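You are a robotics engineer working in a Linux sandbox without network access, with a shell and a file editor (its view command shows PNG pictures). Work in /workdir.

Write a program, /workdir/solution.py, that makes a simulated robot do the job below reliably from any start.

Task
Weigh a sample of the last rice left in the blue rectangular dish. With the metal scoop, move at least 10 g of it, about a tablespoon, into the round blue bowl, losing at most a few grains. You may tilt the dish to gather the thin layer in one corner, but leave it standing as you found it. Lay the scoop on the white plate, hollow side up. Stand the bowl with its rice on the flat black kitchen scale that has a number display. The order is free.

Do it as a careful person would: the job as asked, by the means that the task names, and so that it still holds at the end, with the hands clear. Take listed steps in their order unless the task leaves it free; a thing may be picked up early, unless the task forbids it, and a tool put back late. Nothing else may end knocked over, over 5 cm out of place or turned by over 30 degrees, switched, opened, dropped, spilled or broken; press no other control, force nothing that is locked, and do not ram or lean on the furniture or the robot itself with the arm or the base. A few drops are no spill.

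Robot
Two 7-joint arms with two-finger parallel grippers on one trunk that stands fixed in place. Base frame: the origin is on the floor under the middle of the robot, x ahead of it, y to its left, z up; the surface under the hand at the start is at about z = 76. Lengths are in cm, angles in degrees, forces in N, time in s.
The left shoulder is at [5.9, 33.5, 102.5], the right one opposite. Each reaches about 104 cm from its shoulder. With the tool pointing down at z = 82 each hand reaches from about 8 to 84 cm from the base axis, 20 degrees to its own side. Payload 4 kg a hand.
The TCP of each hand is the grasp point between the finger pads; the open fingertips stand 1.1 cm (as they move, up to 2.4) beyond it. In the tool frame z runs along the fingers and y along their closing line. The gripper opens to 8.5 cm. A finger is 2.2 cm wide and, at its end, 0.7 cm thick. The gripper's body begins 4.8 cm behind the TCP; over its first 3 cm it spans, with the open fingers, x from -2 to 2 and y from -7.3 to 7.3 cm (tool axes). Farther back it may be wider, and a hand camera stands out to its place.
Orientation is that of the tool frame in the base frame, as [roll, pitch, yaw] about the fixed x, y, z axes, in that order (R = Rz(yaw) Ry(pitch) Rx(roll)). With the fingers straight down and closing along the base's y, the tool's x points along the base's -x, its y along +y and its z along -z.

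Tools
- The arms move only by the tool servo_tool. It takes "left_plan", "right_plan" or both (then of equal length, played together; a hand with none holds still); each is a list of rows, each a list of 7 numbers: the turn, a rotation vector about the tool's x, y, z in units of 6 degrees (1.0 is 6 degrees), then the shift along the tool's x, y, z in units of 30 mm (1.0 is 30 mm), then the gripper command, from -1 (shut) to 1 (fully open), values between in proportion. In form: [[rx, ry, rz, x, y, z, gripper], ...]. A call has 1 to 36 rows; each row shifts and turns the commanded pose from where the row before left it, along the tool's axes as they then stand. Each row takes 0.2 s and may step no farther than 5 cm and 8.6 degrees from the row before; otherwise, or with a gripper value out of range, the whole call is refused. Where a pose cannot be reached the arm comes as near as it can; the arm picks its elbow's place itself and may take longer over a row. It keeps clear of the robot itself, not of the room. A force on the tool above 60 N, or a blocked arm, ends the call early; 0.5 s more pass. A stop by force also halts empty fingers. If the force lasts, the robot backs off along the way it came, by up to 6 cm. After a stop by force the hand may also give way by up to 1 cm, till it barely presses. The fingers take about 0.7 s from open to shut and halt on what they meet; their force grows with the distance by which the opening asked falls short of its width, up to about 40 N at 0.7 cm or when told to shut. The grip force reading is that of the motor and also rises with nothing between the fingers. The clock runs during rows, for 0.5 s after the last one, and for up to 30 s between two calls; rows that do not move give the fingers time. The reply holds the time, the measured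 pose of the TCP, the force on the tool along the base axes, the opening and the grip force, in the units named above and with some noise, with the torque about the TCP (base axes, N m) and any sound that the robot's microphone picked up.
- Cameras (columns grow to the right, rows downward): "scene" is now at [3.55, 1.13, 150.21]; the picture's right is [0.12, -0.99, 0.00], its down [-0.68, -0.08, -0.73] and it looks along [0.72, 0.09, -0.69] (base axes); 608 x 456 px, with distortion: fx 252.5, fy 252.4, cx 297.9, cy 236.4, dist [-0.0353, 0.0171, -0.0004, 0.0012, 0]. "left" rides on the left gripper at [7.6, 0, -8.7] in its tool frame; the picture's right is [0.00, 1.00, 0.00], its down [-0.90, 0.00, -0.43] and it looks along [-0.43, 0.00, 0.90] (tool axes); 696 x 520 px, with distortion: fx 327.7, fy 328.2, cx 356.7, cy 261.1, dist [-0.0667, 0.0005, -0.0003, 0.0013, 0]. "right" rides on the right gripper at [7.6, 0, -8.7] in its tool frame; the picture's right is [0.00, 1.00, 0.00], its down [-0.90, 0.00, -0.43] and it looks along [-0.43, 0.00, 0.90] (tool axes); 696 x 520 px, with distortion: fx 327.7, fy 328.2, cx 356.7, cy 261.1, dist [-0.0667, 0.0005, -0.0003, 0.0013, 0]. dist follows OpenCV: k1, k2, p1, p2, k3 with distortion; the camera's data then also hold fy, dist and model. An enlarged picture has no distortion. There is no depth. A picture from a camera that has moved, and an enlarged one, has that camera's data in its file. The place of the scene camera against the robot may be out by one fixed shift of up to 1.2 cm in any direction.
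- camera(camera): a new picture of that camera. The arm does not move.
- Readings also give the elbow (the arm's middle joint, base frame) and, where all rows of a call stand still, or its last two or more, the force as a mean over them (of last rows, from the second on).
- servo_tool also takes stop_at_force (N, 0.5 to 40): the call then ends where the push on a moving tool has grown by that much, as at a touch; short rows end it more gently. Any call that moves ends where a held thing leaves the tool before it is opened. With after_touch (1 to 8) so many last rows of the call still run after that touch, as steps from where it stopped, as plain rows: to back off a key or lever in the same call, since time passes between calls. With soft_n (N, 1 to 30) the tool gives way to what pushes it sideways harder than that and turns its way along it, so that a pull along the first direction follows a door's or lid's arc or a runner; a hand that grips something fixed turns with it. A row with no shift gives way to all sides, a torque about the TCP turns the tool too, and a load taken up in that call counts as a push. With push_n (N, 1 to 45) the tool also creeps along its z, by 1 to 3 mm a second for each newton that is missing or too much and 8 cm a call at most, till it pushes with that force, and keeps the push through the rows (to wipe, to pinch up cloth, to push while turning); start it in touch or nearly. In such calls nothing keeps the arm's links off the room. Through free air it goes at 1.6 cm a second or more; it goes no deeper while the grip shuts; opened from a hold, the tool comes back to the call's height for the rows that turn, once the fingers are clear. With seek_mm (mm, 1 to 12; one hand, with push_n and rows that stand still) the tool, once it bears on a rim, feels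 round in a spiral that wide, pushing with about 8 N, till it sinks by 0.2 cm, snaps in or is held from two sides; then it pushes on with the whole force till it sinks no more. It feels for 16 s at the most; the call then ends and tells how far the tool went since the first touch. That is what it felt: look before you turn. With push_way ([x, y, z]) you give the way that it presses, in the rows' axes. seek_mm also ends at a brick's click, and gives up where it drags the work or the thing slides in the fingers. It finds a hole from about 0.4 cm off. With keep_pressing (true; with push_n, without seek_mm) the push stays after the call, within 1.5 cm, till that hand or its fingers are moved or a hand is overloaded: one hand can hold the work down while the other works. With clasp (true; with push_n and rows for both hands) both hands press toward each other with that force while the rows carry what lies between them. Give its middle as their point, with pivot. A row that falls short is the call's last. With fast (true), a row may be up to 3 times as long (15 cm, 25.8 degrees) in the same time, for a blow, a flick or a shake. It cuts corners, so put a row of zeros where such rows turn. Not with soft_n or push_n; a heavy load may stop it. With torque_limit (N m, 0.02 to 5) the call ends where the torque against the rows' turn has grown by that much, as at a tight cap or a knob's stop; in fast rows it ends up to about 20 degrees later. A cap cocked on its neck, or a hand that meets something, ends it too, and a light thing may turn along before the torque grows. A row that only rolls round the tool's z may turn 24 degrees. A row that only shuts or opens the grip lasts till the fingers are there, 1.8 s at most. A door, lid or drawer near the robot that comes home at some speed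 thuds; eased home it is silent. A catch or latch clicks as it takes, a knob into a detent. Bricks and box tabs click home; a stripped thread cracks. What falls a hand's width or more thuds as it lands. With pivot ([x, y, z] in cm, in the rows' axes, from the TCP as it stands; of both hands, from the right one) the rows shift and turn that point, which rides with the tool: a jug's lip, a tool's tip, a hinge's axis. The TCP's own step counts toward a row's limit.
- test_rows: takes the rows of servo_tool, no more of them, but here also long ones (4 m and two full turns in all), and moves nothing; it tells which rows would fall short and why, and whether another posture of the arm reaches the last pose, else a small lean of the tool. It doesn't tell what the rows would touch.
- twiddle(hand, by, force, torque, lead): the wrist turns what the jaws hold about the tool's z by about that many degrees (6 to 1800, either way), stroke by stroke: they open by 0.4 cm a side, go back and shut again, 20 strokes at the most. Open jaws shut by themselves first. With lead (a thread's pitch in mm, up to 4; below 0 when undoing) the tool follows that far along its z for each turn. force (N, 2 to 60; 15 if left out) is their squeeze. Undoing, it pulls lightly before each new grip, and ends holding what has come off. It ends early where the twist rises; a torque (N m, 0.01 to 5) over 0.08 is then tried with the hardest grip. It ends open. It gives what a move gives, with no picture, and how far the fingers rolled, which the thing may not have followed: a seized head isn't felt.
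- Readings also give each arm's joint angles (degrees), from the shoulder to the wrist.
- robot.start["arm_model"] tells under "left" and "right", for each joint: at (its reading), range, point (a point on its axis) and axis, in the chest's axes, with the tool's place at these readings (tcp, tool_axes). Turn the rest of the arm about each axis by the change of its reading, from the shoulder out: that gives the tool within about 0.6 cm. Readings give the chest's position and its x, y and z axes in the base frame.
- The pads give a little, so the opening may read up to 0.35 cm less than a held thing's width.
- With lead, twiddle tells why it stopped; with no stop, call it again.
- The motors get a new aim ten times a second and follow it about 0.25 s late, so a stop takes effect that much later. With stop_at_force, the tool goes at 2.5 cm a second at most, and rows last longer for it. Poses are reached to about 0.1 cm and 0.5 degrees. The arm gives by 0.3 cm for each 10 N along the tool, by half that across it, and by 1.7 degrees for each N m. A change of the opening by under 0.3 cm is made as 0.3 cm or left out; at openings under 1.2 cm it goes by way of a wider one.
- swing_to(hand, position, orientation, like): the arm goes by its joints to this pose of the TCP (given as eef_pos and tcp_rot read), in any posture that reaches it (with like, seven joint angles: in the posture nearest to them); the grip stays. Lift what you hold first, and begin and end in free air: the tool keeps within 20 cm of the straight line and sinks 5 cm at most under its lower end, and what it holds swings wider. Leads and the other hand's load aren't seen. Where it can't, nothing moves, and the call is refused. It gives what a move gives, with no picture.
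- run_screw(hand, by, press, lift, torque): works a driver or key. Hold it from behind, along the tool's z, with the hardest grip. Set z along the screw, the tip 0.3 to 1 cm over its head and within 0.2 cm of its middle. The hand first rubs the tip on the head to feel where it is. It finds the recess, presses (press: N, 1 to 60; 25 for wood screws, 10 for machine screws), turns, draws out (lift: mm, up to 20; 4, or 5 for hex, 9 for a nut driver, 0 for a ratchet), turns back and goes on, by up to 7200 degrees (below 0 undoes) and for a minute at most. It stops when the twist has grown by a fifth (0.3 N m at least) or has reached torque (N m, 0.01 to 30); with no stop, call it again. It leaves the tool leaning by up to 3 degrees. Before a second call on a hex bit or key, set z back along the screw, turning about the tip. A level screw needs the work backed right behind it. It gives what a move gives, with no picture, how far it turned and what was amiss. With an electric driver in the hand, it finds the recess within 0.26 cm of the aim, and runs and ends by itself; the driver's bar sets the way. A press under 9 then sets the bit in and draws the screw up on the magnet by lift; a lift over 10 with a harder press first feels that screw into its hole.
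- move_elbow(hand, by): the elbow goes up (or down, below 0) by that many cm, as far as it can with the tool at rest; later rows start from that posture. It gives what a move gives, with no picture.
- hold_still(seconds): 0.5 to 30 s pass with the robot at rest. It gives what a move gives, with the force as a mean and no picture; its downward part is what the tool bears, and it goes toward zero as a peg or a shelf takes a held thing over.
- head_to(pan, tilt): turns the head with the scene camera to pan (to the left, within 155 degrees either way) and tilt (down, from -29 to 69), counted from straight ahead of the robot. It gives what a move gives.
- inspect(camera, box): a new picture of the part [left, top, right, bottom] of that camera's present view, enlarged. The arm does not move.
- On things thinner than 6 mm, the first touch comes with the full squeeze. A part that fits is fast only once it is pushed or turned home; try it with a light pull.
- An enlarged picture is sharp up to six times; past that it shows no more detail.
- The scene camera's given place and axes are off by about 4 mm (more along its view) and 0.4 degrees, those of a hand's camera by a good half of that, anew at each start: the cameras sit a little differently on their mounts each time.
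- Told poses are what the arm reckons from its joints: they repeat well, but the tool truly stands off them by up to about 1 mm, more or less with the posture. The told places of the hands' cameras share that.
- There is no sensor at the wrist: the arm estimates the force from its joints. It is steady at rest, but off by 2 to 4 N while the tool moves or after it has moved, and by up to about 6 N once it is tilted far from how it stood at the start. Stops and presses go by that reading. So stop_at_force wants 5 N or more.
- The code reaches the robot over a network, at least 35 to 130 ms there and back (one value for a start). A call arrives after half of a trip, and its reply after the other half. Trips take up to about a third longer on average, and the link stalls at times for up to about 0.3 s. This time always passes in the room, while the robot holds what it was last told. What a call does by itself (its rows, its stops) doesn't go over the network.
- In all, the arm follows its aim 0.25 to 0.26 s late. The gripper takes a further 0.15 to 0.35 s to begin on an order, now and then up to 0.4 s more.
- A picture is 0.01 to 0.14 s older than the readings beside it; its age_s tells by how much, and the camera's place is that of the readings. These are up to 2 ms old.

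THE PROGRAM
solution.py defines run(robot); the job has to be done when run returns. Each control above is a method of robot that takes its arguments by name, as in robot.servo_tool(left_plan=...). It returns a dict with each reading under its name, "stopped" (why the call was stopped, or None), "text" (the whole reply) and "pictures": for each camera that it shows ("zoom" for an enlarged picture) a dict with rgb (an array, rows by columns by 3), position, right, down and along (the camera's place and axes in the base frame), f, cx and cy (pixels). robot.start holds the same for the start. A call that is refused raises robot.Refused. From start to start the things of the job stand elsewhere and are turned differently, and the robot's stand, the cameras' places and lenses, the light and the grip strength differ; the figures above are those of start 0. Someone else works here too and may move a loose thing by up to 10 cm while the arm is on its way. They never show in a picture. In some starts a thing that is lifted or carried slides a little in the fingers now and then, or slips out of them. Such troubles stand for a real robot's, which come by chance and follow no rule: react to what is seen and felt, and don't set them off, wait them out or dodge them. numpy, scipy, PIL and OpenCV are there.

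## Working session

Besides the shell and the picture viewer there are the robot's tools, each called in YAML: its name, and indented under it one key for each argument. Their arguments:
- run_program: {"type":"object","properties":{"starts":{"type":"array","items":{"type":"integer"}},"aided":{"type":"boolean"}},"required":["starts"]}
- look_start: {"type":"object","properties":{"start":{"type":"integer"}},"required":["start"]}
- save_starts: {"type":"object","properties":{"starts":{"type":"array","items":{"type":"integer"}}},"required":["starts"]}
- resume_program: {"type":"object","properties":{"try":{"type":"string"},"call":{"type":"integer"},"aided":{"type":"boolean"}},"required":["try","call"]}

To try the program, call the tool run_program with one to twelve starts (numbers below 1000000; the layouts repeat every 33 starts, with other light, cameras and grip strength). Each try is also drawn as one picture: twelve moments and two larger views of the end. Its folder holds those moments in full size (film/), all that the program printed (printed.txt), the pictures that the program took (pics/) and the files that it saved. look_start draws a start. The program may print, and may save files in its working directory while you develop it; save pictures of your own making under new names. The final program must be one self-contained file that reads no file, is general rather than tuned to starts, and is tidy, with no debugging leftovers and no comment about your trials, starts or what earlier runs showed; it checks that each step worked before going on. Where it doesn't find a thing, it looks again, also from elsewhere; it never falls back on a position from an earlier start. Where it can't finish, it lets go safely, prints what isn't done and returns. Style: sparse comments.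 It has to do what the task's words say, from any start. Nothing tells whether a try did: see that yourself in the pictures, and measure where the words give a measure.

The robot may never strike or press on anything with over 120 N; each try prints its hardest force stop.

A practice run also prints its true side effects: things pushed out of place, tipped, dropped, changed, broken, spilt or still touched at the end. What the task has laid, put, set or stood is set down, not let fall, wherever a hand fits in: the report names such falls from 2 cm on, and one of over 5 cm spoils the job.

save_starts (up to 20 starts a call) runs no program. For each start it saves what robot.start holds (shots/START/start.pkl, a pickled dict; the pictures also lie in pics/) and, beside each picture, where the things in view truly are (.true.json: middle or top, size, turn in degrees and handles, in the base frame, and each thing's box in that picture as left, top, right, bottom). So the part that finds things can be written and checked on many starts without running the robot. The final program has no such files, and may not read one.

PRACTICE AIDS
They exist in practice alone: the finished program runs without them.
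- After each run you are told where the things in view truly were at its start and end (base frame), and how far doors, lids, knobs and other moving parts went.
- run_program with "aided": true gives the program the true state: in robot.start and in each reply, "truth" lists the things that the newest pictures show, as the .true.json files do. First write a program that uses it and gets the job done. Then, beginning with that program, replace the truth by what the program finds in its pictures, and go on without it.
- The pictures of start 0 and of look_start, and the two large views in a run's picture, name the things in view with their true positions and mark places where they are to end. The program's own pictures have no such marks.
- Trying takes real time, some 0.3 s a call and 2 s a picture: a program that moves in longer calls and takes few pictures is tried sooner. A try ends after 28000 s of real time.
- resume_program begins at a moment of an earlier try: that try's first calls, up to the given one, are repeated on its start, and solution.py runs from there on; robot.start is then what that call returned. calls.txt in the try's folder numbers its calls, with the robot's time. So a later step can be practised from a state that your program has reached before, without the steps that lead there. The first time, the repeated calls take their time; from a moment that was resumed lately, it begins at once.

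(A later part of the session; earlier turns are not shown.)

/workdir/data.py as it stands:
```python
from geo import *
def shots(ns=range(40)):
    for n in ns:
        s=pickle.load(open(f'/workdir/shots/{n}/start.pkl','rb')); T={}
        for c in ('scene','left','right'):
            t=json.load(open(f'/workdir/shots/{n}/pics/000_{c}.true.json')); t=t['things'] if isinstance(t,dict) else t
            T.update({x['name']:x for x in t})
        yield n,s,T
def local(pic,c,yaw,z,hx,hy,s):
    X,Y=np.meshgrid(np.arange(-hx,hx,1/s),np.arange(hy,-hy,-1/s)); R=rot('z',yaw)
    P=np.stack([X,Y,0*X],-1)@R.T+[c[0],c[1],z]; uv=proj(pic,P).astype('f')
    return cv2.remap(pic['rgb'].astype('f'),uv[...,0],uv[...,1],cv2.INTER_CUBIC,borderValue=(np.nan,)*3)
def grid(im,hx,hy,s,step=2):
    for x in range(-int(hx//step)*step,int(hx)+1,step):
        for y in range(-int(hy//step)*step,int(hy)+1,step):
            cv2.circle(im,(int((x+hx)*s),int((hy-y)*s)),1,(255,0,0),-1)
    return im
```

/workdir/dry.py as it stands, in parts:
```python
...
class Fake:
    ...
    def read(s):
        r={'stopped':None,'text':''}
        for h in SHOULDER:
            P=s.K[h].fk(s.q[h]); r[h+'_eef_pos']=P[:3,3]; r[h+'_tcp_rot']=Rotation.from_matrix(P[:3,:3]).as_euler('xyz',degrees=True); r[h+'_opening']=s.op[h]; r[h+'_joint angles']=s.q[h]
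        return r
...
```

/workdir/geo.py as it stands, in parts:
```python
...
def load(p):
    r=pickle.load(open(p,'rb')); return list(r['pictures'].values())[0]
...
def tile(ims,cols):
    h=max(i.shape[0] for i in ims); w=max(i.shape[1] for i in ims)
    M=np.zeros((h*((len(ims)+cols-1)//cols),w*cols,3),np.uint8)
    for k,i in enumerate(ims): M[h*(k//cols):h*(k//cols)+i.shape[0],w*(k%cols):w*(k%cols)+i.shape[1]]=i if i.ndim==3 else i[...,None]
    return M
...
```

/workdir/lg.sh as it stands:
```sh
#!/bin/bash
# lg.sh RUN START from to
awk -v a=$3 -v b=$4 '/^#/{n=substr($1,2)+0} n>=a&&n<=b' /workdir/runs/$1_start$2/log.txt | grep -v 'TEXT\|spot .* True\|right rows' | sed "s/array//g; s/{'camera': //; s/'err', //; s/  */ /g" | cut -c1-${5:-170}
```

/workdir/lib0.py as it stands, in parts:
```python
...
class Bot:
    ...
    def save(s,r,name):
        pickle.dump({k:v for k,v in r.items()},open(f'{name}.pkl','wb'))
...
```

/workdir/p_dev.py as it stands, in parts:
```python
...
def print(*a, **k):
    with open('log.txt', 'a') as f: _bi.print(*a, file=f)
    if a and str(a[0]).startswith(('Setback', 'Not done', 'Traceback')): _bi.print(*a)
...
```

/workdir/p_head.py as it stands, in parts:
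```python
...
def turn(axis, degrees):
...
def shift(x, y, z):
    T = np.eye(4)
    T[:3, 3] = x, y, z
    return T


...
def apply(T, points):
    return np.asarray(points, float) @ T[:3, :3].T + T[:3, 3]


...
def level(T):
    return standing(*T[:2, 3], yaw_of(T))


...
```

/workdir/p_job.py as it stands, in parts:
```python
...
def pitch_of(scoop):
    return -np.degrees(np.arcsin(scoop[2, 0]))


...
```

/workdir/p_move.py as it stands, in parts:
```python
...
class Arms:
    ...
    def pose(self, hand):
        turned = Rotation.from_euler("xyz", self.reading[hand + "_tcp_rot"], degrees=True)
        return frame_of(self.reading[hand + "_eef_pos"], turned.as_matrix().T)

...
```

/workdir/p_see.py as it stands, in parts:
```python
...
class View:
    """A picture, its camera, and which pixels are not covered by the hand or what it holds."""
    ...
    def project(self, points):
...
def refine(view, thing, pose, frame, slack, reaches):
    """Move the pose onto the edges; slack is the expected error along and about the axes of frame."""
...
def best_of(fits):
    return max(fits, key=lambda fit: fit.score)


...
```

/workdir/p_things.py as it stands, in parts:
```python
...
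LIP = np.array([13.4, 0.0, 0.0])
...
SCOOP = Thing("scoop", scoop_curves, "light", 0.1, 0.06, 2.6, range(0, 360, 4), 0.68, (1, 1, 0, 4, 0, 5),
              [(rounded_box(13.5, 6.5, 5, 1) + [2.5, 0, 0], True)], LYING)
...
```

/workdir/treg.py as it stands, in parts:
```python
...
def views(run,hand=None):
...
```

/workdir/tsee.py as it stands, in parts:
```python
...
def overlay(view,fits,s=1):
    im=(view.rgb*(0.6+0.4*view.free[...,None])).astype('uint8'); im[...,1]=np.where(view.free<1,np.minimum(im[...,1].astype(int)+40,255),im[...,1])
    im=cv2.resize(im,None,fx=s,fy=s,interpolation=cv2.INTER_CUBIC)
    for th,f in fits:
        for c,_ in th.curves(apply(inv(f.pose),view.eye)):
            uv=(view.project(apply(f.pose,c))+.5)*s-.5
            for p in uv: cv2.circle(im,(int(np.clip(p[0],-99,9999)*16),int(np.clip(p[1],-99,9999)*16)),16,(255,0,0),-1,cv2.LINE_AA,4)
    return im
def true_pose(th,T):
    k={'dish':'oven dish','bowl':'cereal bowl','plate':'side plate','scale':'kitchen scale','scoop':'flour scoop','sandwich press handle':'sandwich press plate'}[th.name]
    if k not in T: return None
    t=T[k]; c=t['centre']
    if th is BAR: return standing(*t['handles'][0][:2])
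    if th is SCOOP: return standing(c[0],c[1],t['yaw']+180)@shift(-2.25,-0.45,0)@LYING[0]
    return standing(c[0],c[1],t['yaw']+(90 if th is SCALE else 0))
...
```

```bash
cd /workdir && ./lg.sh 022 122 5 40 | cut -c1-200; ls runs/022_start122 | head -30; ls runs/022_start122/film
```

```text
#5 t=12.4 left rows=13 [63.92, 20.44, 85.32] F [-0.3, 1.2, 0.7] op 4.92 0.0 [18, 48, 12, 69, -10, 63, 81] 
#6 t=16.0 left rows=5 [63.94, 20.41, 78.98] F [-0.6, 0.9, 1.3] op 4.25 2.2 [18, 52, 12, 72, -11, 55, 82] stopped in row 5 (left hand): the force on the tool changed by as
#7 t=19.1 left rows=9 [66.15, 15.91, 78.99] F [-1.6, 7.6, 6.5] op 4.96 0.5 [21, 56, 12, 63, -11, 60, 77] 
#8 t=20.4 left rows=3 [65.91, 15.48, 91.48] F [-0.7, 0.1, -0.6] op 4.88 0.0 [21, 49, 11, 54, -9, 76, 75] 
#9 t=23.0 left rows=6 [51.83, 23.96, 109.82] F [-0.9, 0.8, 0.2] op 4.88 0.0 [10, 10, 10, 88, -16, 67, 85] 
#10 view_from_above 'left'}
 find scoop 0.89 seen 1.00 [58.6 14.46] 2 (([ 0.5 , -0.74]), 177.0, 3)
#11 t=27.1 left rows=7 [61.92, 14.7, 85.27] F [-0.1, 0.1, 0.5] op 4.88 0.0 [23, 47, 9, 71, -7, 61, 74] 
#12 t=28.7 left rows=5 [61.91, 14.67, 84.1] F [-0.9, 0.7, 2.6] op 4.88 0.0 [22, 48, 9, 71, -7, 61, 74] stopped in row 2 (left hand): the force on the tool changed by as m
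#13 t=32.1 left rows=14 [61.82, 22.62, 80.81] F [0.2, 0.1, 0.1] op 4.88 0.1 [14, 48, 7, 78, -7, 54, 82] 
Setback: a pose was out of reach.
#14 t=34.3 left rows=4 [61.81, 22.65, 99.94] F [-0.8, 0.8, -0.1] op 4.88 0.1 [14, 37, 7, 61, -4, 81, 80] 
#15 t=36.8 swing_to left [-22.4, 15.8, -9.1, 80.2, -10.2, 73.9, 97.6]
#16 t=40.0 swing_to right [-18.4, 23.2, -8.1, 67.6, -7.4, 83.0, 123.4]
#17 t=43.4 left rows=9 [61.86, 14.72, 85.42] F [-0.5, -0.1, 0.8] op 4.88 0.1 [13, 47, -8, 70, 7, 62, 65] 
#18 t=45.1 left rows=5 [61.91, 14.69, 84.06] F [-1.0, 0.0, 2.9] op 4.88 0.0 [13, 48, -8, 70, 7, 60, 65] stopped in row 2 (left hand): the force on the tool changed by as 
#19 t=48.5 left rows=14 [61.85, 22.67, 80.48] F [-0.7, -0.9, 1.0] op 4.88 0.0 [5, 49, -9, 78, 8, 53, 71] 
Setback: a pose was out of reach.
#20 t=50.8 left rows=5 [61.87, 22.55, 99.96] F [-0.1, 0.8, 1.0] op 4.88 0.0 [5, 38, -11, 60, 6, 81, 73] 
#21 t=52.9 swing_to left [-23.8, 16.1, -10.8, 79.8, -9.8, 74.0, 97.6]
#22 t=53.8 swing_to right [-18.3, 23.2, -8.1, 67.5, -7.3, 83.0, 123.4]
#23 t=57.2 left rows=9 [61.94, 14.71, 85.35] F [-0.2, 0.4, 0.6] op 4.88 0.0 [13, 47, -9, 70, 8, 62, 64] 
#24 t=58.9 left rows=5 [61.94, 14.7, 84.06] F [-1.2, 1.1, 2.3] op 4.88 0.2 [13, 48, -9, 70, 8, 60, 64] stopped in row 2 (left hand): the force on the tool changed by as m
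#25 t=62.3 left rows=14 [61.86, 22.72, 81.31] F [0.1, 0.1, 1.0] op 4.88 0.1 [4, 48, -10, 77, 9, 54, 70] 
Setback: a pose was out of reach.
#26 t=64.5 left rows=4 [61.94, 22.64, 99.87] F [-0.7, 1.3, 0.9] op 4.88 0.0 [4, 38, -11, 60, 7, 81, 72] 
#27 t=67.3 swing_to left [-23.5, 16.1, -10.6, 79.7, -9.8, 74.2, 97.4]
#28 t=68.2 swing_to right [-18.3, 23.2, -8.1, 67.5, -7.3, 83.0, 123.4]
#29 t=70.9 left rows=9 [61.88, 14.68, 85.21] F [-0.9, 0.9, 1.4] op 4.88 0.1 [13, 48, -9, 69, 8, 62, 64] 
#30 t=72.4 left rows=5 [61.94, 14.66, 84.06] F [-0.5, 1.6, 2.8] op 4.88 0.4 [13, 49, -9, 70, 8, 61, 64] stopped in row 2 (left hand): the force on the tool changed by as 
#31 t=75.8 left rows=14 [61.79, 22.66, 81.49] F [-0.3, -0.2, 1.1] op 4.88 0.2 [5, 48, -9, 77, 9, 54, 70] 
Setback: a pose was out of reach.
#32 t=77.2 left rows=4 [61.78, 22.73, 100.13] F [0.5, 1.2, -0.3] op 4.88 0.1 [4, 38, -11, 61, 7, 81, 72] 
#33 t=79.3 swing_to left [-23.4, 15.9, -10.5, 80.1, -9.8, 73.8, 97.4]
#34 t=80.2 swing_to right [-18.4, 23.2, -8.2, 67.5, -7.3, 83.0, 123.4]
#35 t=83.7 left rows=9 [61.79, 14.64, 85.26] F [-0.3, 0.8, 0.8] op 4.88 0.2 [13, 47, -9, 70, 8, 62, 64] 
#36 t=85.3 left rows=5 [61.87, 14.71, 84.07] F [-0.6, 1.5, 1.8] op 4.88 0.2 [13, 48, -9, 70, 8, 60, 64] stopped in row 2 (left hand): the force on the tool changed by as 
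#37 t=88.7 left rows=14 [61.74, 22.67, 80.29] F [-1.0, -0.7, 1.4] op 4.88 0.1 [5, 49, -9, 78, 9, 53, 70] 
Setback: a pose was out of reach.
#38 t=90.5 left rows=5 [61.77, 22.71, 100.09] F [-0.2, 0.3, 0.2] op 4.88 0.1 [4, 38, -11, 61, 7, 81, 72] 
#39 t=92.5 swing_to left [-23.7, 16.2, -10.6, 79.7, -9.8, 74.2, 97.6]
#40 t=93.4 swing_to right [-18.4, 23.2, -8.2, 67.5, -7.3, 83.0, 123.4]
Not done: moving 10 g of rice into the bowl.
c003.pkl
c004.pkl
c010.pkl
c066.pkl
c068.pkl
c073.pkl
c079.pkl
c080.pkl
calls.txt
film
film.png
log.txt
pics
printed.txt
s001.pkl
s002.pkl
s005.pkl
s006.pkl
s007.pkl
s008.pkl
s009.pkl
s011.pkl
s012.pkl
s013.pkl
s014.pkl
s015.pkl
s016.pkl
s017.pkl
s018.pkl
s019.pkl
00_0s.png
01_12s.png
02_34s.png
03_45s.png
04_57s.png
05_68s.png
06_89s.png
07_103s.png
08_115s.png
09_130s.png
10_158s.png
11_166s.png
```

```bash
cd /workdir && ./lg.sh 022 18 46 72 | cut -c1-170; cat treg.py; cat cm.py
```

```text
#46 t=107.1 reseat/set_fingers left rows=1 [58.31, 19.29, 82.53] F [0.3, -0.5, 1.9] op 3.44 0.1 [-37, 62, -54, 92, 7, 37, 95] 
#47 t=108.3 left rows=3 [58.21, 19.41, 82.71] F [0.3, -0.2, 0.6] op 3.44 0.0 [-33, 61, -50, 88, 5, 45, 88] 
#48 t=109.5 shut_on_handle/set_fingers left rows=1 [58.22, 19.41, 82.73] F [0.2, 0.1, 0.7] op 1.92 21.4 [-33, 60, -50, 88, 5, 45, 88] 
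#49 look_past_scoop 'left'}
 held 0.82 [-0.18 -0.05 0.44] [ 1.4 0.9 -0.2] lip [58.06 4.16 76.71] (([-0.24, -0.32, 0.42]), ([-0.23, -0.31, 0.6 ]), [58.4, 14.8, 81.0])
 grain 12.2
#50 t=111.3 left rows=5 [58.55, 19.41, 92.27] F [1.4, -1.3, 0.3] op 0.0 15.7 [-34, 52, -54, 83, 2, 55, 84] stopped in row 4 (left hand): the held thing left the tool; the
Setback: a move was stopped (stopped in row 4 (left hand): the held thing left the tool; the commanded pose is now the measured one).
#51 t=112.2 regroup/set_fingers left rows=1 [58.56, 19.4, 92.28] F [0.1, -1.3, 0.3] op 0.0 15.8 [-34, 52, -54, 83, 2, 55, 85] 
#52 t=113.8 regroup/set_fingers left rows=1 [58.55, 19.4, 92.27] F [0.2, -1.1, 0.3] op 4.96 0.1 [-34, 52, -54, 83, 2, 55, 85] 
#53 t=115.5 left rows=2 [58.53, 19.43, 99.92] F [0.7, -0.6, 0.7] op 4.92 0.2 [-34, 47, -56, 77, 0, 64, 81] 
#54 t=118.5 swing_to left [-23.6, 16.1, -10.3, 80.0, -10.2, 73.9, 97.8]
#55 t=120.7 swing_to right [-19.2, 23.7, -9.6, 66.9, -6.8, 83.5, 122.8]
#56 t=122.9 left rows=4 [51.58, 25.05, 109.86] F [0.7, -0.3, 0.8] op 4.92 0.1 [-10, 12, -15, 85, -8, 70, 79] 
#57 view_from_above 'left'}
 find scoop 0.62 seen 0.95 [46.14 7.22] 89 (([-12.36, -8.78]), 90.0, 19)
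 find scoop 0.64 seen 1.00 [47.06 14.45] -91 (([-11.44, -1.55]), 90.0, 19)
 find scoop 0.86 seen 0.75 [44.75 26.1 ] -93 (([-13.75, 10.1 ]), 90.0, 19)
 find scoop 0.85 seen 0.75 [45.11 25.75] -96 (([-13.39, 9.75]), 90.0, 19)
 find scoop 0.64 seen 1.00 [53.49 10.73] 88 (([-5.01, -5.27]), 90.0, 19)
 find scoop 0.77 seen 0.62 [45.2 27.18] -91 (([-13.3 , 11.18]), 90.0, 19)
#58 t=131.5 left rows=15 [59.09, 11.65, 85.24] F [-0.7, -0.1, -0.6] op 4.96 0.1 [7, 49, -29, 73, 24, 63, 142] 
#59 t=134.0 left rows=5 [59.19, 11.64, 81.77] F [0.8, -0.4, 1.9] op 4.96 0.9 [7, 51, -28, 75, 25, 59, 141] stopped in row 4 (left hand): the force on the tool changed by 
#60 t=137.8 left rows=16 [67.14, 13.81, 81.34] F [-20.7, 5.3, 5.4] op 5.12 0.1 [6, 60, -28, 56, 26, 68, 152] 
#61 t=139.0 left rows=3 [68.09, 13.75, 92.01] F [0.2, 0.0, -1.8] op 4.88 0.1 [7, 56, -29, 43, 24, 84, 153] 
#62 t=142.8 left rows=15 [54.34, 28.12, 110.02] F [0.9, -1.5, 0.4] op 4.88 0.1 [-22, 10, -21, 92, -13, 58, 89] 
#63 view_from_above 'left'}
 find scoop 0.66 seen 1.00 [43.95 20.64] 90 (([-22.15, 4.34]), 77.0, 23)
 find scoop 0.76 seen 0.79 [68.52 14.59] -99 (([ 2.42, -1.71]), 77.0, 23)
 find scoop 0.64 seen 0.61 [63.6 6.3] -107 (([ -2.5, -10. ]), 77.0, 23)
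 find scoop 0.66 seen 0.77 [62.74 14.56] 154 (([-3.36, -1.74]), 77.0, 23)
 find scoop 0.68 seen 0.76 [62.53 5.99] -179 (([ -3.57, -10.31]), 77.0, 23)
 find scoop 0.70 seen 0.68 [63.16 6.28] -176 (([ -2.94, -10.02]), 77.0, 23)
#64 t=151.3 left rows=16 [67.77, 11.42, 84.95] F [-0.4, 1.8, 0.5] op 4.88 0.1 [8, 60, -30, 48, 26, 76, 158] 
#65 t=152.4 left rows=5 [67.77, 11.48, 84.72] F [-2.1, 0.3, -1.1] op 4.88 0.1 [8, 60, -30, 49, 26, 75, 157] stopped in row 1 (left hand): the force on the tool changed by
#66 t=153.6 left rows=2 [68.19, 11.44, 84.42] F [-17.3, 4.1, 6.7] op 4.96 0.0 [8, 62, -30, 47, 26, 76, 159] 
#67 t=154.6 left rows=2 [68.82, 11.26, 91.81] F [0.2, -0.6, -0.9] op 4.92 0.1 [11, 59, -30, 36, 25, 87, 161] 
#68 t=158.5 left rows=16 [54.26, 26.75, 109.89] F [-0.4, 0.1, -0.5] op 4.88 0.1 [-23, 8, -23, 95, -15, 53, 90] 
#69 view_from_above 'left'}
 find scoop 0.65 seen 1.00 [42.86 19.75] 92 (([-23.24, 3.45]), 77.0, 22)
 find scoop 0.71 seen 0.75 [63.26 3.88] 180 (([ -2.84, -12.42]), 77.0, 22)
 find scoop 0.60 seen 0.30 [68.12 2.54] -9 (([ 2.02, -13.76]), 77.0, 22)
 find scoop 0.64 seen 0.68 [63.28 7.34] -163 (([-2.82, -8.96]), 77.0, 22)
 find scoop 0.70 seen 0.82 [66.88 14.04] -110 (([ 0.78, -2.26]), 77.0, 22)
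 find scoop 0.65 seen 0.62 [63.25 6.3 ] -178 (([ -2.85, -10. ]), 77.0, 22)
 spot scoop False 
#70 t=164.6 left rows=3 [55.77, 38.82, 110.44] F [-1.2, -0.4, -0.1] op 4.88 0.2 [-30, 13, -18, 86, -11, 62, 100] 
#71 view_from_above 'left'}
 find scoop 0.66 seen 0.84 [45.63 45.73] -93 (([-20.47, 29.43]), 77.0, 22)
 find scoop 0.59 seen 0.64 [63.65 15.59] 162 (([-2.45, -0.71]), 77.0, 22)
 find scoop 0.57 seen 0.74 [64.66 17.46] 178 (([-1.44, 1.16]), 77.0, 22)
 find scoop 0.63 seen 0.54 [63.73 16.87] 174 (([-2.37, 0.57]), 77.0, 22)
 find scoop 0.58 seen 0.31 [56.15 12. ] 97 (([-9.95, -4.3 ]), 77.0, 22)
 find scoop 0.57 seen 0.50 [64.33 16.71] 166 (([-1.77, 0.41]), 77.0, 22)
 spot scoop False 
#72 t=171.0 left rows=5 [51.46, 15.82, 109.78] F [-0.5, -0.6, -0.3] op 4.88 0.0 [-17, 4, -28, 103, -21, 43, 85] 
from tsee import *
import glob,re,os
np.set_printoptions(precision=1,suppress=True,linewidth=200)
def campose(p):
    T=np.eye(4); T[:3,:3]=np.c_[p['right'],p['down'],p['along']]; T[:3,3]=p['position']; return T
def views(run,hand=None):
    d=(glob.glob('/workdir/runs/%s_*'%run) or glob.glob('/workdir/runs/%s_start%s'%tuple(run.split(':'))))[0]; st=pickle.load(open(d+'/start.pkl','rb')) if os.path.exists(d+'/start.pkl') else None
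    st=st or pickle.load(open('/workdir/shots/%s/start.pkl'%d.split('start')[-1],'rb'))
    last=st; who={int(m[1]):m[2] for m in re.finditer(r'^#(\d+) (\S+) \{',open(d+('/log.txt' if os.path.exists(d+'/log.txt') else '/printed.txt')).read(),re.M)}
    for f in sorted(glob.glob(d+'/[cs][0-9][0-9][0-9].pkl'),key=lambda f:f[-7:]):
        r=pickle.load(open(f,'rb'))
        if 'left_opening' in r: last=r
        if not r.get('pictures'): continue
        h=list(r['pictures'])[0]
        if h not in('left','right') or hand and h!=hand: continue
        p=r['pictures'][h]; v=View(p); v.tool=campose(p)@inv(inv(rpose(st,h))@campose(st['pictures'][h])); v.op=last[h+'_opening']; hide_fingers(v,v.tool,v.op)
        v.n=int(f[-7:-4]); v.who=who.get(v.n,''); v.hand=h; v.T=truth(r) if r.get('truth') else {}
        yield v
def held_err(f,T):
    t=T.get('flour scoop')
    if not t: return np.zeros(6)
    c=apply(f.pose@inv(LYING[0]),[[2.25,0.45,2.07],[-4.35,0.4,2.5]]); return np.r_[c[0]-t['centre'],c[1]-t['handles'][0]]
import sys,glob,pickle,numpy as np,cv2,os
# usage: cm.py run n1 n2 ... : montage of pickled camera replies
run=glob.glob('/workdir/runs/%s'%(sys.argv[1].replace(':','_start') if ':' in sys.argv[1] else sys.argv[1]+'*'))[0]
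fs=sorted(glob.glob(run+'/**/c[0-9][0-9][0-9].pkl',recursive=True))
if len(sys.argv)>2: fs=[f for f in fs if str(int(f[-7:-4])) in sys.argv[2:]]
ims=[]
for f in fs:
    r=pickle.load(open(f,'rb')); im=np.ascontiguousarray(list(r['pictures'].values())[0]['rgb']); im=cv2.resize(im,(696,520))
    cv2.putText(im,f[-7:-4],(5,25),0,0.9,(255,0,0),2); ims.append(im)
c=2 if len(ims)<=4 else 3 if len(ims)<=9 else 4
while len(ims)%c: ims.append(ims[0]*0)
M=np.vstack([np.hstack(ims[i:i+c]) for i in range(0,len(ims),c)])
if M.shape[1]>1800: M=cv2.resize(M,None,fx=1800/M.shape[1],fy=1800/M.shape[1],interpolation=cv2.INTER_AREA)
cv2.imwrite('/workdir/v/a.png',M[...,::-1])
```

```bash
cd /workdir && python3 cm.py 022:18 43 49 57 63 && cp v/a.png v/b.png; grep -h "left the tool" runs/0[12]*_start*/log.txt | grep '^#' | cut -c1-60 | wc -l;  for f in runs/01[5-9]_start*/log.txt runs/02*_start*/log.txt; do grep -H "^#.*left the tool" $f | sed 's/runs.//; s/.log.txt//; s/F \[.*stopped in/ /; s/(left hand.*//' ; done
```

```text
10
019_start84:#10 t=22.0  left rows=4 [65.75, 32.72, 87.67]   row 4 
019_start84:#36 t=80.1  left rows=5 [54.95, 36.87, 91.78]   row 5 
019_start90:#21 t=37.1  left rows=5 [52.38, 43.06, 91.1]   row 5 
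020_start111:#29 t=49.5  left rows=5 [45.84, -2.02, 97.95]   row 2 
020_start122:#33 t=71.2  left rows=23 [50.84, -13.62, 95.42]   row 15 
021_start107:#21 t=39.2  left rows=5 [53.54, 40.81, 88.58]   row 4 
021_start122:#10 t=23.3  left rows=5 [51.65, 21.8, 89.16]   row 5 
022_start111:#32 t=57.5  left rows=5 [58.81, 19.73, 91.58]   row 4 
022_start18:#14 t=40.5  left rows=3 [60.04, 33.71, 86.16]   row 2 
022_start18:#50 t=111.3  left rows=5 [58.55, 19.41, 92.27]   row 4 
```

View /workdir/v/b.png

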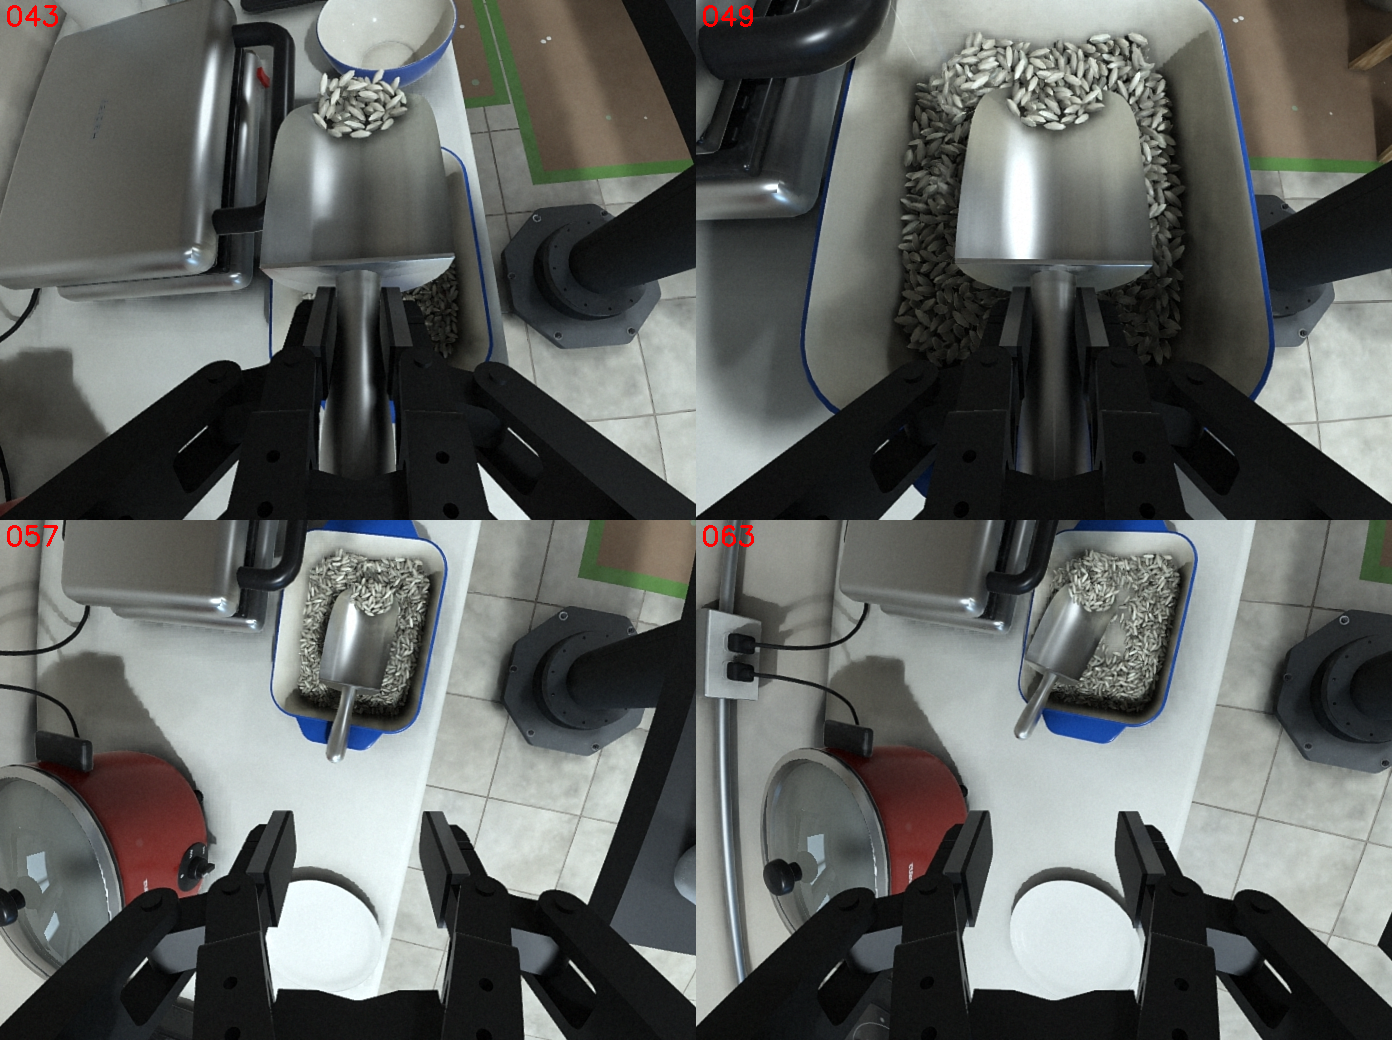

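```bash
cd /workdir && cat tsee.py | head -40; cat > t12.py <<'E'
from treg import *
import sys
# list all left views in which the scoop is not held, with truth
for d in sorted(glob.glob('/workdir/runs/0[12]*_start*')):
    run=d.split('/')[-1].replace('_start',':')
    if not os.path.exists(d+'/log.txt') or int(run[:3])<17: continue
    try:
        for v in views(run,'left'):
            t=v.T.get('flour scoop'); dish=v.T.get('oven dish')
            if t and v.op>3 and (t['tilt']>6 or t['centre'][2]>79.5):
                print(run,v.n,v.who,t['centre'],t['yaw'],t['tilt'],t['handles'],dish and (dish['centre'],dish['yaw']))
    except Exception as e: print(run,e)
E
python3 t12.py | cut -c1-200 | awk '{k=$1" "$4$5$6; if(c[k]++<2)print}'
```

```text
from data import shots, tile, save, cv2, np, pickle, load, truth, pose as rpose
import time,sys
exec(''.join(open(f'/workdir/p_{n}.py').read() for n in ('head','things','see')))
def overlay(view,fits,s=1):
    im=(view.rgb*(0.6+0.4*view.free[...,None])).astype('uint8'); im[...,1]=np.where(view.free<1,np.minimum(im[...,1].astype(int)+40,255),im[...,1])
    im=cv2.resize(im,None,fx=s,fy=s,interpolation=cv2.INTER_CUBIC)
    for th,f in fits:
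        for c,_ in th.curves(apply(inv(f.pose),view.eye)):
            uv=(view.project(apply(f.pose,c))+.5)*s-.5
            for p in uv: cv2.circle(im,(int(np.clip(p[0],-99,9999)*16),int(np.clip(p[1],-99,9999)*16)),16,(255,0,0),-1,cv2.LINE_AA,4)
    return im
def true_pose(th,T):
    k={'dish':'oven dish','bowl':'cereal bowl','plate':'side plate','scale':'kitchen scale','scoop':'flour scoop','sandwich press handle':'sandwich press plate'}[th.name]
    if k not in T: return None
    t=T[k]; c=t['centre']
    if th is BAR: return standing(*t['handles'][0][:2])
    if th is SCOOP: return standing(c[0],c[1],t['yaw']+180)@shift(-2.25,-0.45,0)@LYING[0]
    return standing(c[0],c[1],t['yaw']+(90 if th is SCALE else 0))
def err(th,f,P):
    if P is None: return np.array([np.nan]*3)
    a=wrap(yaw_of(f.pose)-yaw_of(P)); a=0 if len(th.yaws)==1 else wrap(2*a)/2 if th is DISH else a
    return np.r_[f.pose[:2,3]-P[:2,3],a]
if __name__=='__main__':
    ims=[]; tt={}
    for n,s,T in shots():
        out='%2d'%n
        for h,things in (('left',(PLATE,SCOOP)),('right',(DISH,BOWL,SCALE,BAR))):
            v=View(s['pictures'][h]); hide_fingers(v,rpose(s,h),8.5); fits=[]
            for th in things:
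                t0=time.process_time(); f=find(v,th,(46,0 if h=='left' else -62),(80,75 if h=='left' else 22)); tt[th.name]=time.process_time()-t0; fits.append((th,f))
                e=err(th,f,true_pose(th,T)); out+=' | %s %.2f %.2f %5.1f %5.1f %4.0f%s'%(th.name[:3],f.score,f.seen,*e,'*' if norm(e[:2])>1.2 or abs(e[2])>5 else ' ')
            if n in eval(sys.argv[1]): ims.append(overlay(v,fits))
        print(out)
    print(tt); save('/workdir/v/a.png',tile(ims,3))
019:72 46 view_from_above [62.5, 46.7, 78.9] 150.0 7 [[56.8, 49.9, 79.0]] ([59.0, 6.2, 79.0], 91.0)
019:84 14 view_from_above [62.7, 32.4, 78.1] -18.0 21 [[69.0, 30.6, 78.5]] ([59.0, 12.0, 79.0], 90.0)
019:84 16 close_on_scoop [62.7, 32.4, 78.1] -18.0 21 [[69.0, 30.6, 78.5]] ([59.0, 12.0, 79.0], 90.0)
019:84 27 close_on_scoop [60.2, 35.3, 78.1] 159.0 21 [[54.0, 37.3, 78.5]] ([59.0, 12.0, 79.0], 90.0)
019:84 30 view_from_above [60.2, 35.3, 78.1] 159.0 21 [[54.0, 37.3, 78.5]] ([59.0, 12.0, 79.0], 90.0)
019:90 24 view_from_above [54.4, 41.2, 78.1] 140.0 21 [[49.2, 45.2, 78.5]] ([59.0, 12.0, 79.0], 90.0)
019:90 26 close_on_scoop [54.4, 41.2, 78.1] 140.0 21 [[49.2, 45.2, 78.5]] ([59.0, 12.0, 79.0], 90.0)
020:100 7 close_on_scoop [65.1, 38.2, 78.2] 8.0 29 [[71.5, 39.4, 78.4]] ([59.0, 12.0, 79.0], 90.0)
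020:100 11 close_on_scoop [65.1, 38.1, 78.1] 9.0 21 [[71.5, 39.4, 78.5]] ([59.0, 12.0, 79.0], 90.0)
020:107 48 view_from_above [56.4, 58.3, 79.0] 159.0 7 [[50.2, 60.5, 79.1]] ([59.0, 12.0, 79.0], 90.0)
020:122 36 view_from_above [50.6, -20.0, 84.1] 129.0 34 [[46.6, -15.6, 86.9]] ([59.0, 2.0, 79.0], 90.0)
020:122 38 view_from_above [50.6, -20.0, 84.1] 129.0 34 [[46.6, -15.6, 86.9]] ([59.0, 2.0, 79.0], 90.0)
020:99 46 view_from_above [60.3, 56.0, 78.9] 173.0 7 [[53.8, 56.8, 79.0]] ([59.0, 6.9, 79.0], 90.0)
021:122 14 view_from_above [59.0, 21.6, 78.1] 180.0 21 [[52.5, 21.3, 78.5]] ([59.0, 2.0, 79.0], 90.0)
021:122 16 close_on_scoop [59.0, 21.6, 78.1] 180.0 21 [[52.5, 21.3, 78.5]] ([59.0, 2.0, 79.0], 90.0)
021:122 56 view_from_above [61.2, 52.6, 78.8] 177.0 21 [[54.6, 52.6, 79.1]] ([59.0, 2.0, 79.0], 90.0)
021:130 6 close_on_scoop [67.4, 28.7, 78.1] 22.0 25 [[73.4, 31.5, 78.4]] ([59.0, 7.0, 79.0], 90.0)
021:130 9 view_from_above [67.5, 28.6, 78.1] 22.0 21 [[73.4, 31.3, 78.5]] ([59.0, 7.0, 79.0], 90.0)
021:88 6 close_on_scoop [63.3, 27.5, 78.1] 180.0 12 [[56.8, 27.3, 78.5]] ([59.0, 12.0, 79.0], 90.0)
021:88 9 close_on_scoop [63.3, 27.1, 78.1] 180.0 21 [[56.7, 26.9, 78.5]] ([59.0, 12.0, 79.0], 90.0)
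021:88 12 view_from_above [63.3, 27.1, 78.1] 180.0 21 [[56.7, 26.9, 78.5]] ([59.0, 12.0, 79.0], 90.0)
022:111 39 view_from_above [58.7, 16.1, 81.3] 90.0 20 [[58.4, 22.4, 83.1]] ([59.0, 12.0, 79.0], 90.0)
022:111 45 view_from_above [66.7, 17.0, 81.3] 77.0 16 [[68.0, 23.1, 83.1]] ([62.0, 12.9, 79.0], 89.0)
022:111 47 close_on_scoop [66.7, 17.0, 81.3] 77.0 16 [[68.0, 23.1, 83.1]] ([62.0, 12.9, 79.0], 89.0)
022:111 56 view_from_above [66.1, 16.8, 81.2] 74.0 14 [[67.7, 22.9, 83.1]] ([62.0, 12.9, 79.0], 89.0)
022:111 58 view_from_above [66.1, 16.8, 81.2] 74.0 14 [[67.7, 22.9, 83.1]] ([62.0, 12.9, 79.0], 89.0)
022:111 62 close_on_scoop [66.1, 16.8, 81.1] 74.0 14 [[67.7, 22.9, 83.1]] ([62.0, 12.9, 79.0], 89.0)
022:111 65 view_from_above [66.1, 16.8, 81.1] 74.0 14 [[67.7, 22.9, 83.1]] ([62.0, 12.9, 79.0], 89.0)
022:18 10 view_from_above [68.2, 23.9, 78.1] -34.0 22 [[73.8, 20.5, 78.4]] ([59.0, 12.0, 79.0], 90.0)
022:18 57 view_from_above [58.5, 16.0, 81.3] 90.0 19 [[58.3, 22.3, 83.1]] ([59.0, 11.9, 79.0], 90.0)
022:18 63 view_from_above [66.1, 16.3, 81.2] 77.0 23 [[67.3, 22.5, 83.1]] ([61.6, 12.4, 79.0], 89.0)
022:18 69 view_from_above [66.1, 16.3, 81.2] 77.0 22 [[67.3, 22.5, 83.1]] ([61.6, 12.4, 79.0], 89.0)
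022:18 77 close_on_scoop [66.0, 16.2, 81.2] 76.0 21 [[67.3, 22.3, 83.1]] ([61.6, 12.4, 79.0], 89.0)
022:18 80 close_on_scoop [66.0, 16.2, 81.2] 76.0 21 [[67.3, 22.4, 83.1]] ([61.6, 12.4, 79.0], 89.0)
022:18 85 close_on_scoop [65.9, 16.2, 81.2] 76.0 25 [[67.2, 22.4, 83.0]] ([61.6, 12.4, 79.0], 89.0)
022:18 88 view_from_above [65.9, 16.2, 81.2] 76.0 26 [[67.2, 22.4, 83.0]] ([61.6, 12.4, 79.0], 89.0)
022:18 102 view_from_above [67.7, 14.0, 81.0] 72.0 16 [[69.5, 20.0, 82.9]] ([62.8, 11.5, 79.0], 86.0)
022:18 104 close_on_scoop [67.7, 14.0, 81.0] 72.0 16 [[69.5, 20.0, 82.9]] ([62.8, 11.5, 79.0], 86.0)
022:6 56 view_from_above [58.8, 9.9, 81.2] 89.0 20 [[58.6, 16.2, 82.9]] ([59.0, 6.8, 79.0], 90.0)
022:6 62 view_from_above [59.9, 7.8, 81.2] 83.0 25 [[60.4, 14.2, 82.6]] ([59.1, 6.1, 79.0], 90.0)
022:6 64 close_on_scoop [59.9, 7.8, 81.2] 83.0 25 [[60.4, 14.2, 82.6]] ([59.1, 6.1, 79.0], 90.0)
022:6 76 view_from_above [68.7, 7.2, 80.9] 69.0 22 [[70.7, 13.2, 82.6]] ([64.0, 5.7, 79.0], 91.0)
022:6 78 close_on_scoop [68.7, 7.2, 80.9] 69.0 22 [[70.7, 13.2, 82.6]] ([64.0, 5.7, 79.0], 91.0)
022:6 85 view_from_above [68.9, 6.2, 80.8] 68.0 19 [[71.1, 12.2, 82.4]] ([64.4, 5.3, 79.0], 90.0)
022:6 87 view_from_above [68.9, 6.2, 80.8] 68.0 19 [[71.1, 12.2, 82.4]] ([64.4, 5.3, 79.0], 90.0)
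```

```bash
cd /workdir && cat > t13.py <<'E'
from treg import *
cases={'022:111':(39,45,47,56,65),'022:18':(57,63,69,77,88,102),'022:6':(56,62,64,76,85)}
out=[]
for run,ns in cases.items():
    for v in views(run,'left'):
        if v.n in ns: out.append((run,v.n,{'rgb':v.rgb,'position':v.eye,'right':v.axes[0],'down':v.axes[1],'along':v.axes[2],'f':v.focal[0],'fy':v.focal[1],'cx':v.centre[0],'cy':v.centre[1],'dist':v.dist},v.free,v.T))
pickle.dump(out,open('indish.pkl','wb'))
E
python3 t13.py; cat > t14.py <<'E'
from treg import *
exec(open('p_move.py').read()); exec(open('p_job.py').read())
data=pickle.load(open('indish.pkl','rb')); ims=[]
for run,n,p,free,T in data:
    v=View(p); v.free=free.copy(); t=T['flour scoop']; c=np.array(t['centre']); h=np.array(t['handles'][0])
    d=c-h; yaw=np.degrees(np.arctan2(d[1],d[0])); pitch=np.degrees(np.arctan2(-d[2],norm(d[:2])))-3.7
    fits=[]
    for roll in (-30,-20,-10,0,10,20):
        P=shift(*c)@turn('z',yaw)@turn('y',pitch)@shift(-2.25,-0.45,-2.07)@turn('x',roll)
        fits.append(refine(v,SCOOP,P,P@shift(4,0,2),(0.7,0.7,0.3,8,3,3),(6,4,3,2)))
    f=best_of(fits); R=inv(level(f.pose)@turn('y',pitch_of(f.pose)))@f.pose
    print(run,n,'%.2f seen %.2f'%(f.score,f.seen),'pitch %.0f/%.0f'%(pitch,pitch_of(f.pose)),'roll %.0f'%np.degrees(np.arctan2(R[2,1],R[1,1])),f.pose[:3,3],apply(f.pose,LIP),[round(x.score,2) for x in fits])
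    if n in(39,57,56,63): 
        im=overlay(v,[(SCOOP,f)],3); u=(v.project(c)*3).astype(int); ims.append(im[max(0,u[1]-300):u[1]+300,max(0,u[0]-250):u[0]+250])
save('v/a.png',tile([cv2.resize(i,(400,480)) for i in ims],5))
E
python3 t14.py
```

```text
022:111 39 0.90 seen 1.00 pitch 12/11 roll 1 [58.7 18.6 79.8] [58.7  5.5 77.1] [np.float64(0.69), np.float64(0.81), np.float64(0.86), np.float64(0.9), np.float64(0.61), np.float64(0.61)]
022:111 45 0.82 seen 1.00 pitch 12/12 roll -7 [67.3 19.6 79.7] [64.7  6.7 76.8] [np.float64(0.6), np.float64(0.82), np.float64(0.78), np.float64(0.78), np.float64(0.55), np.float64(0.6)]
022:111 47 0.00 seen 0.00 pitch 12/12 roll -30 [66.8 19.7 79.8] [64.1  6.9 76.9] [np.float64(0.0), np.float64(0.0), np.float64(0.0), np.float64(0.0), np.float64(0.0), np.float64(0.0)]
022:111 56 0.84 seen 1.00 pitch 13/14 roll -16 [66.3 19.6 79.7] [62.8  7.1 76.6] [np.float64(0.74), np.float64(0.83), np.float64(0.84), np.float64(0.77), np.float64(0.53), np.float64(0.54)]
022:111 65 0.82 seen 1.00 pitch 14/14 roll -14 [66.4 19.6 79.7] [62.9  7.1 76.4] [np.float64(0.74), np.float64(0.81), np.float64(0.82), np.float64(0.79), np.float64(0.53), np.float64(0.56)]
022:18 57 0.86 seen 1.00 pitch 12/13 roll 3 [58.3 18.2 79.8] [58.1  5.2 76.7] [np.float64(0.65), np.float64(0.77), np.float64(0.78), np.float64(0.86), np.float64(0.83), np.float64(0.58)]
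022:18 63 0.88 seen 1.00 pitch 13/13 roll 6 [66.4 18.5 79.7] [63.5  5.8 76.7] [np.float64(0.75), np.float64(0.72), np.float64(0.83), np.float64(0.87), np.float64(0.88), np.float64(0.53)]
022:18 69 0.87 seen 1.00 pitch 13/15 roll 6 [66.5 18.6 79.7] [63.6  5.9 76.4] [np.float64(0.75), np.float64(0.74), np.float64(0.86), np.float64(0.87), np.float64(0.86), np.float64(0.55)]
022:18 77 0.87 seen 0.63 pitch 13/14 roll 4 [66.4 18.6 79.7] [63.3  5.9 76.6] [np.float64(0.51), np.float64(0.39), np.float64(0.58), np.float64(0.87), np.float64(0.5), np.float64(0.59)]
022:18 88 0.88 seen 1.00 pitch 12/13 roll -2 [66.3 18.5 79.6] [63.2  5.8 76.7] [np.float64(0.8), np.float64(0.78), np.float64(0.88), np.float64(0.88), np.float64(0.74), np.float64(0.51)]
022:18 102 0.74 seen 1.00 pitch 13/14 roll -2 [68.3 16.4 79.5] [64.5  3.9 76.2] [np.float64(0.72), np.float64(0.59), np.float64(0.74), np.float64(0.73), np.float64(0.55), np.float64(0.63)]
022:6 56 0.88 seen 1.00 pitch 11/12 roll 7 [59.  12.2 79.7] [58.8 -0.9 76.8] [np.float64(0.66), np.float64(0.72), np.float64(0.75), np.float64(0.88), np.float64(0.62), np.float64(0.63)]
022:6 62 0.86 seen 1.00 pitch 9/11 roll 10 [60.5 10.1 79.6] [59.  -3.  77.2] [np.float64(0.77), np.float64(0.83), np.float64(0.84), np.float64(0.86), np.float64(0.66), np.float64(0.73)]
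022:6 64 0.76 seen 0.76 pitch 9/10 roll 1 [60.  10.3 79.6] [58.7 -2.9 77.3] [np.float64(0.48), np.float64(0.5), np.float64(0.76), np.float64(0.54), np.float64(0.45), np.float64(0.53)]
022:6 76 0.74 seen 1.00 pitch 11/8 roll -36 [68.9  9.7 79.2] [63.9 -2.6 77.3] [np.float64(0.74), np.float64(0.6), np.float64(0.68), np.float64(0.65), np.float64(0.63), np.float64(0.6)]
022:6 85 0.75 seen 1.00 pitch 10/9 roll -35 [69.1  8.9 79.2] [63.8 -3.3 77. ] [np.float64(0.75), np.float64(0.6), np.float64(0.71), np.float64(0.65), np.float64(0.65), np.float64(0.59)]
```

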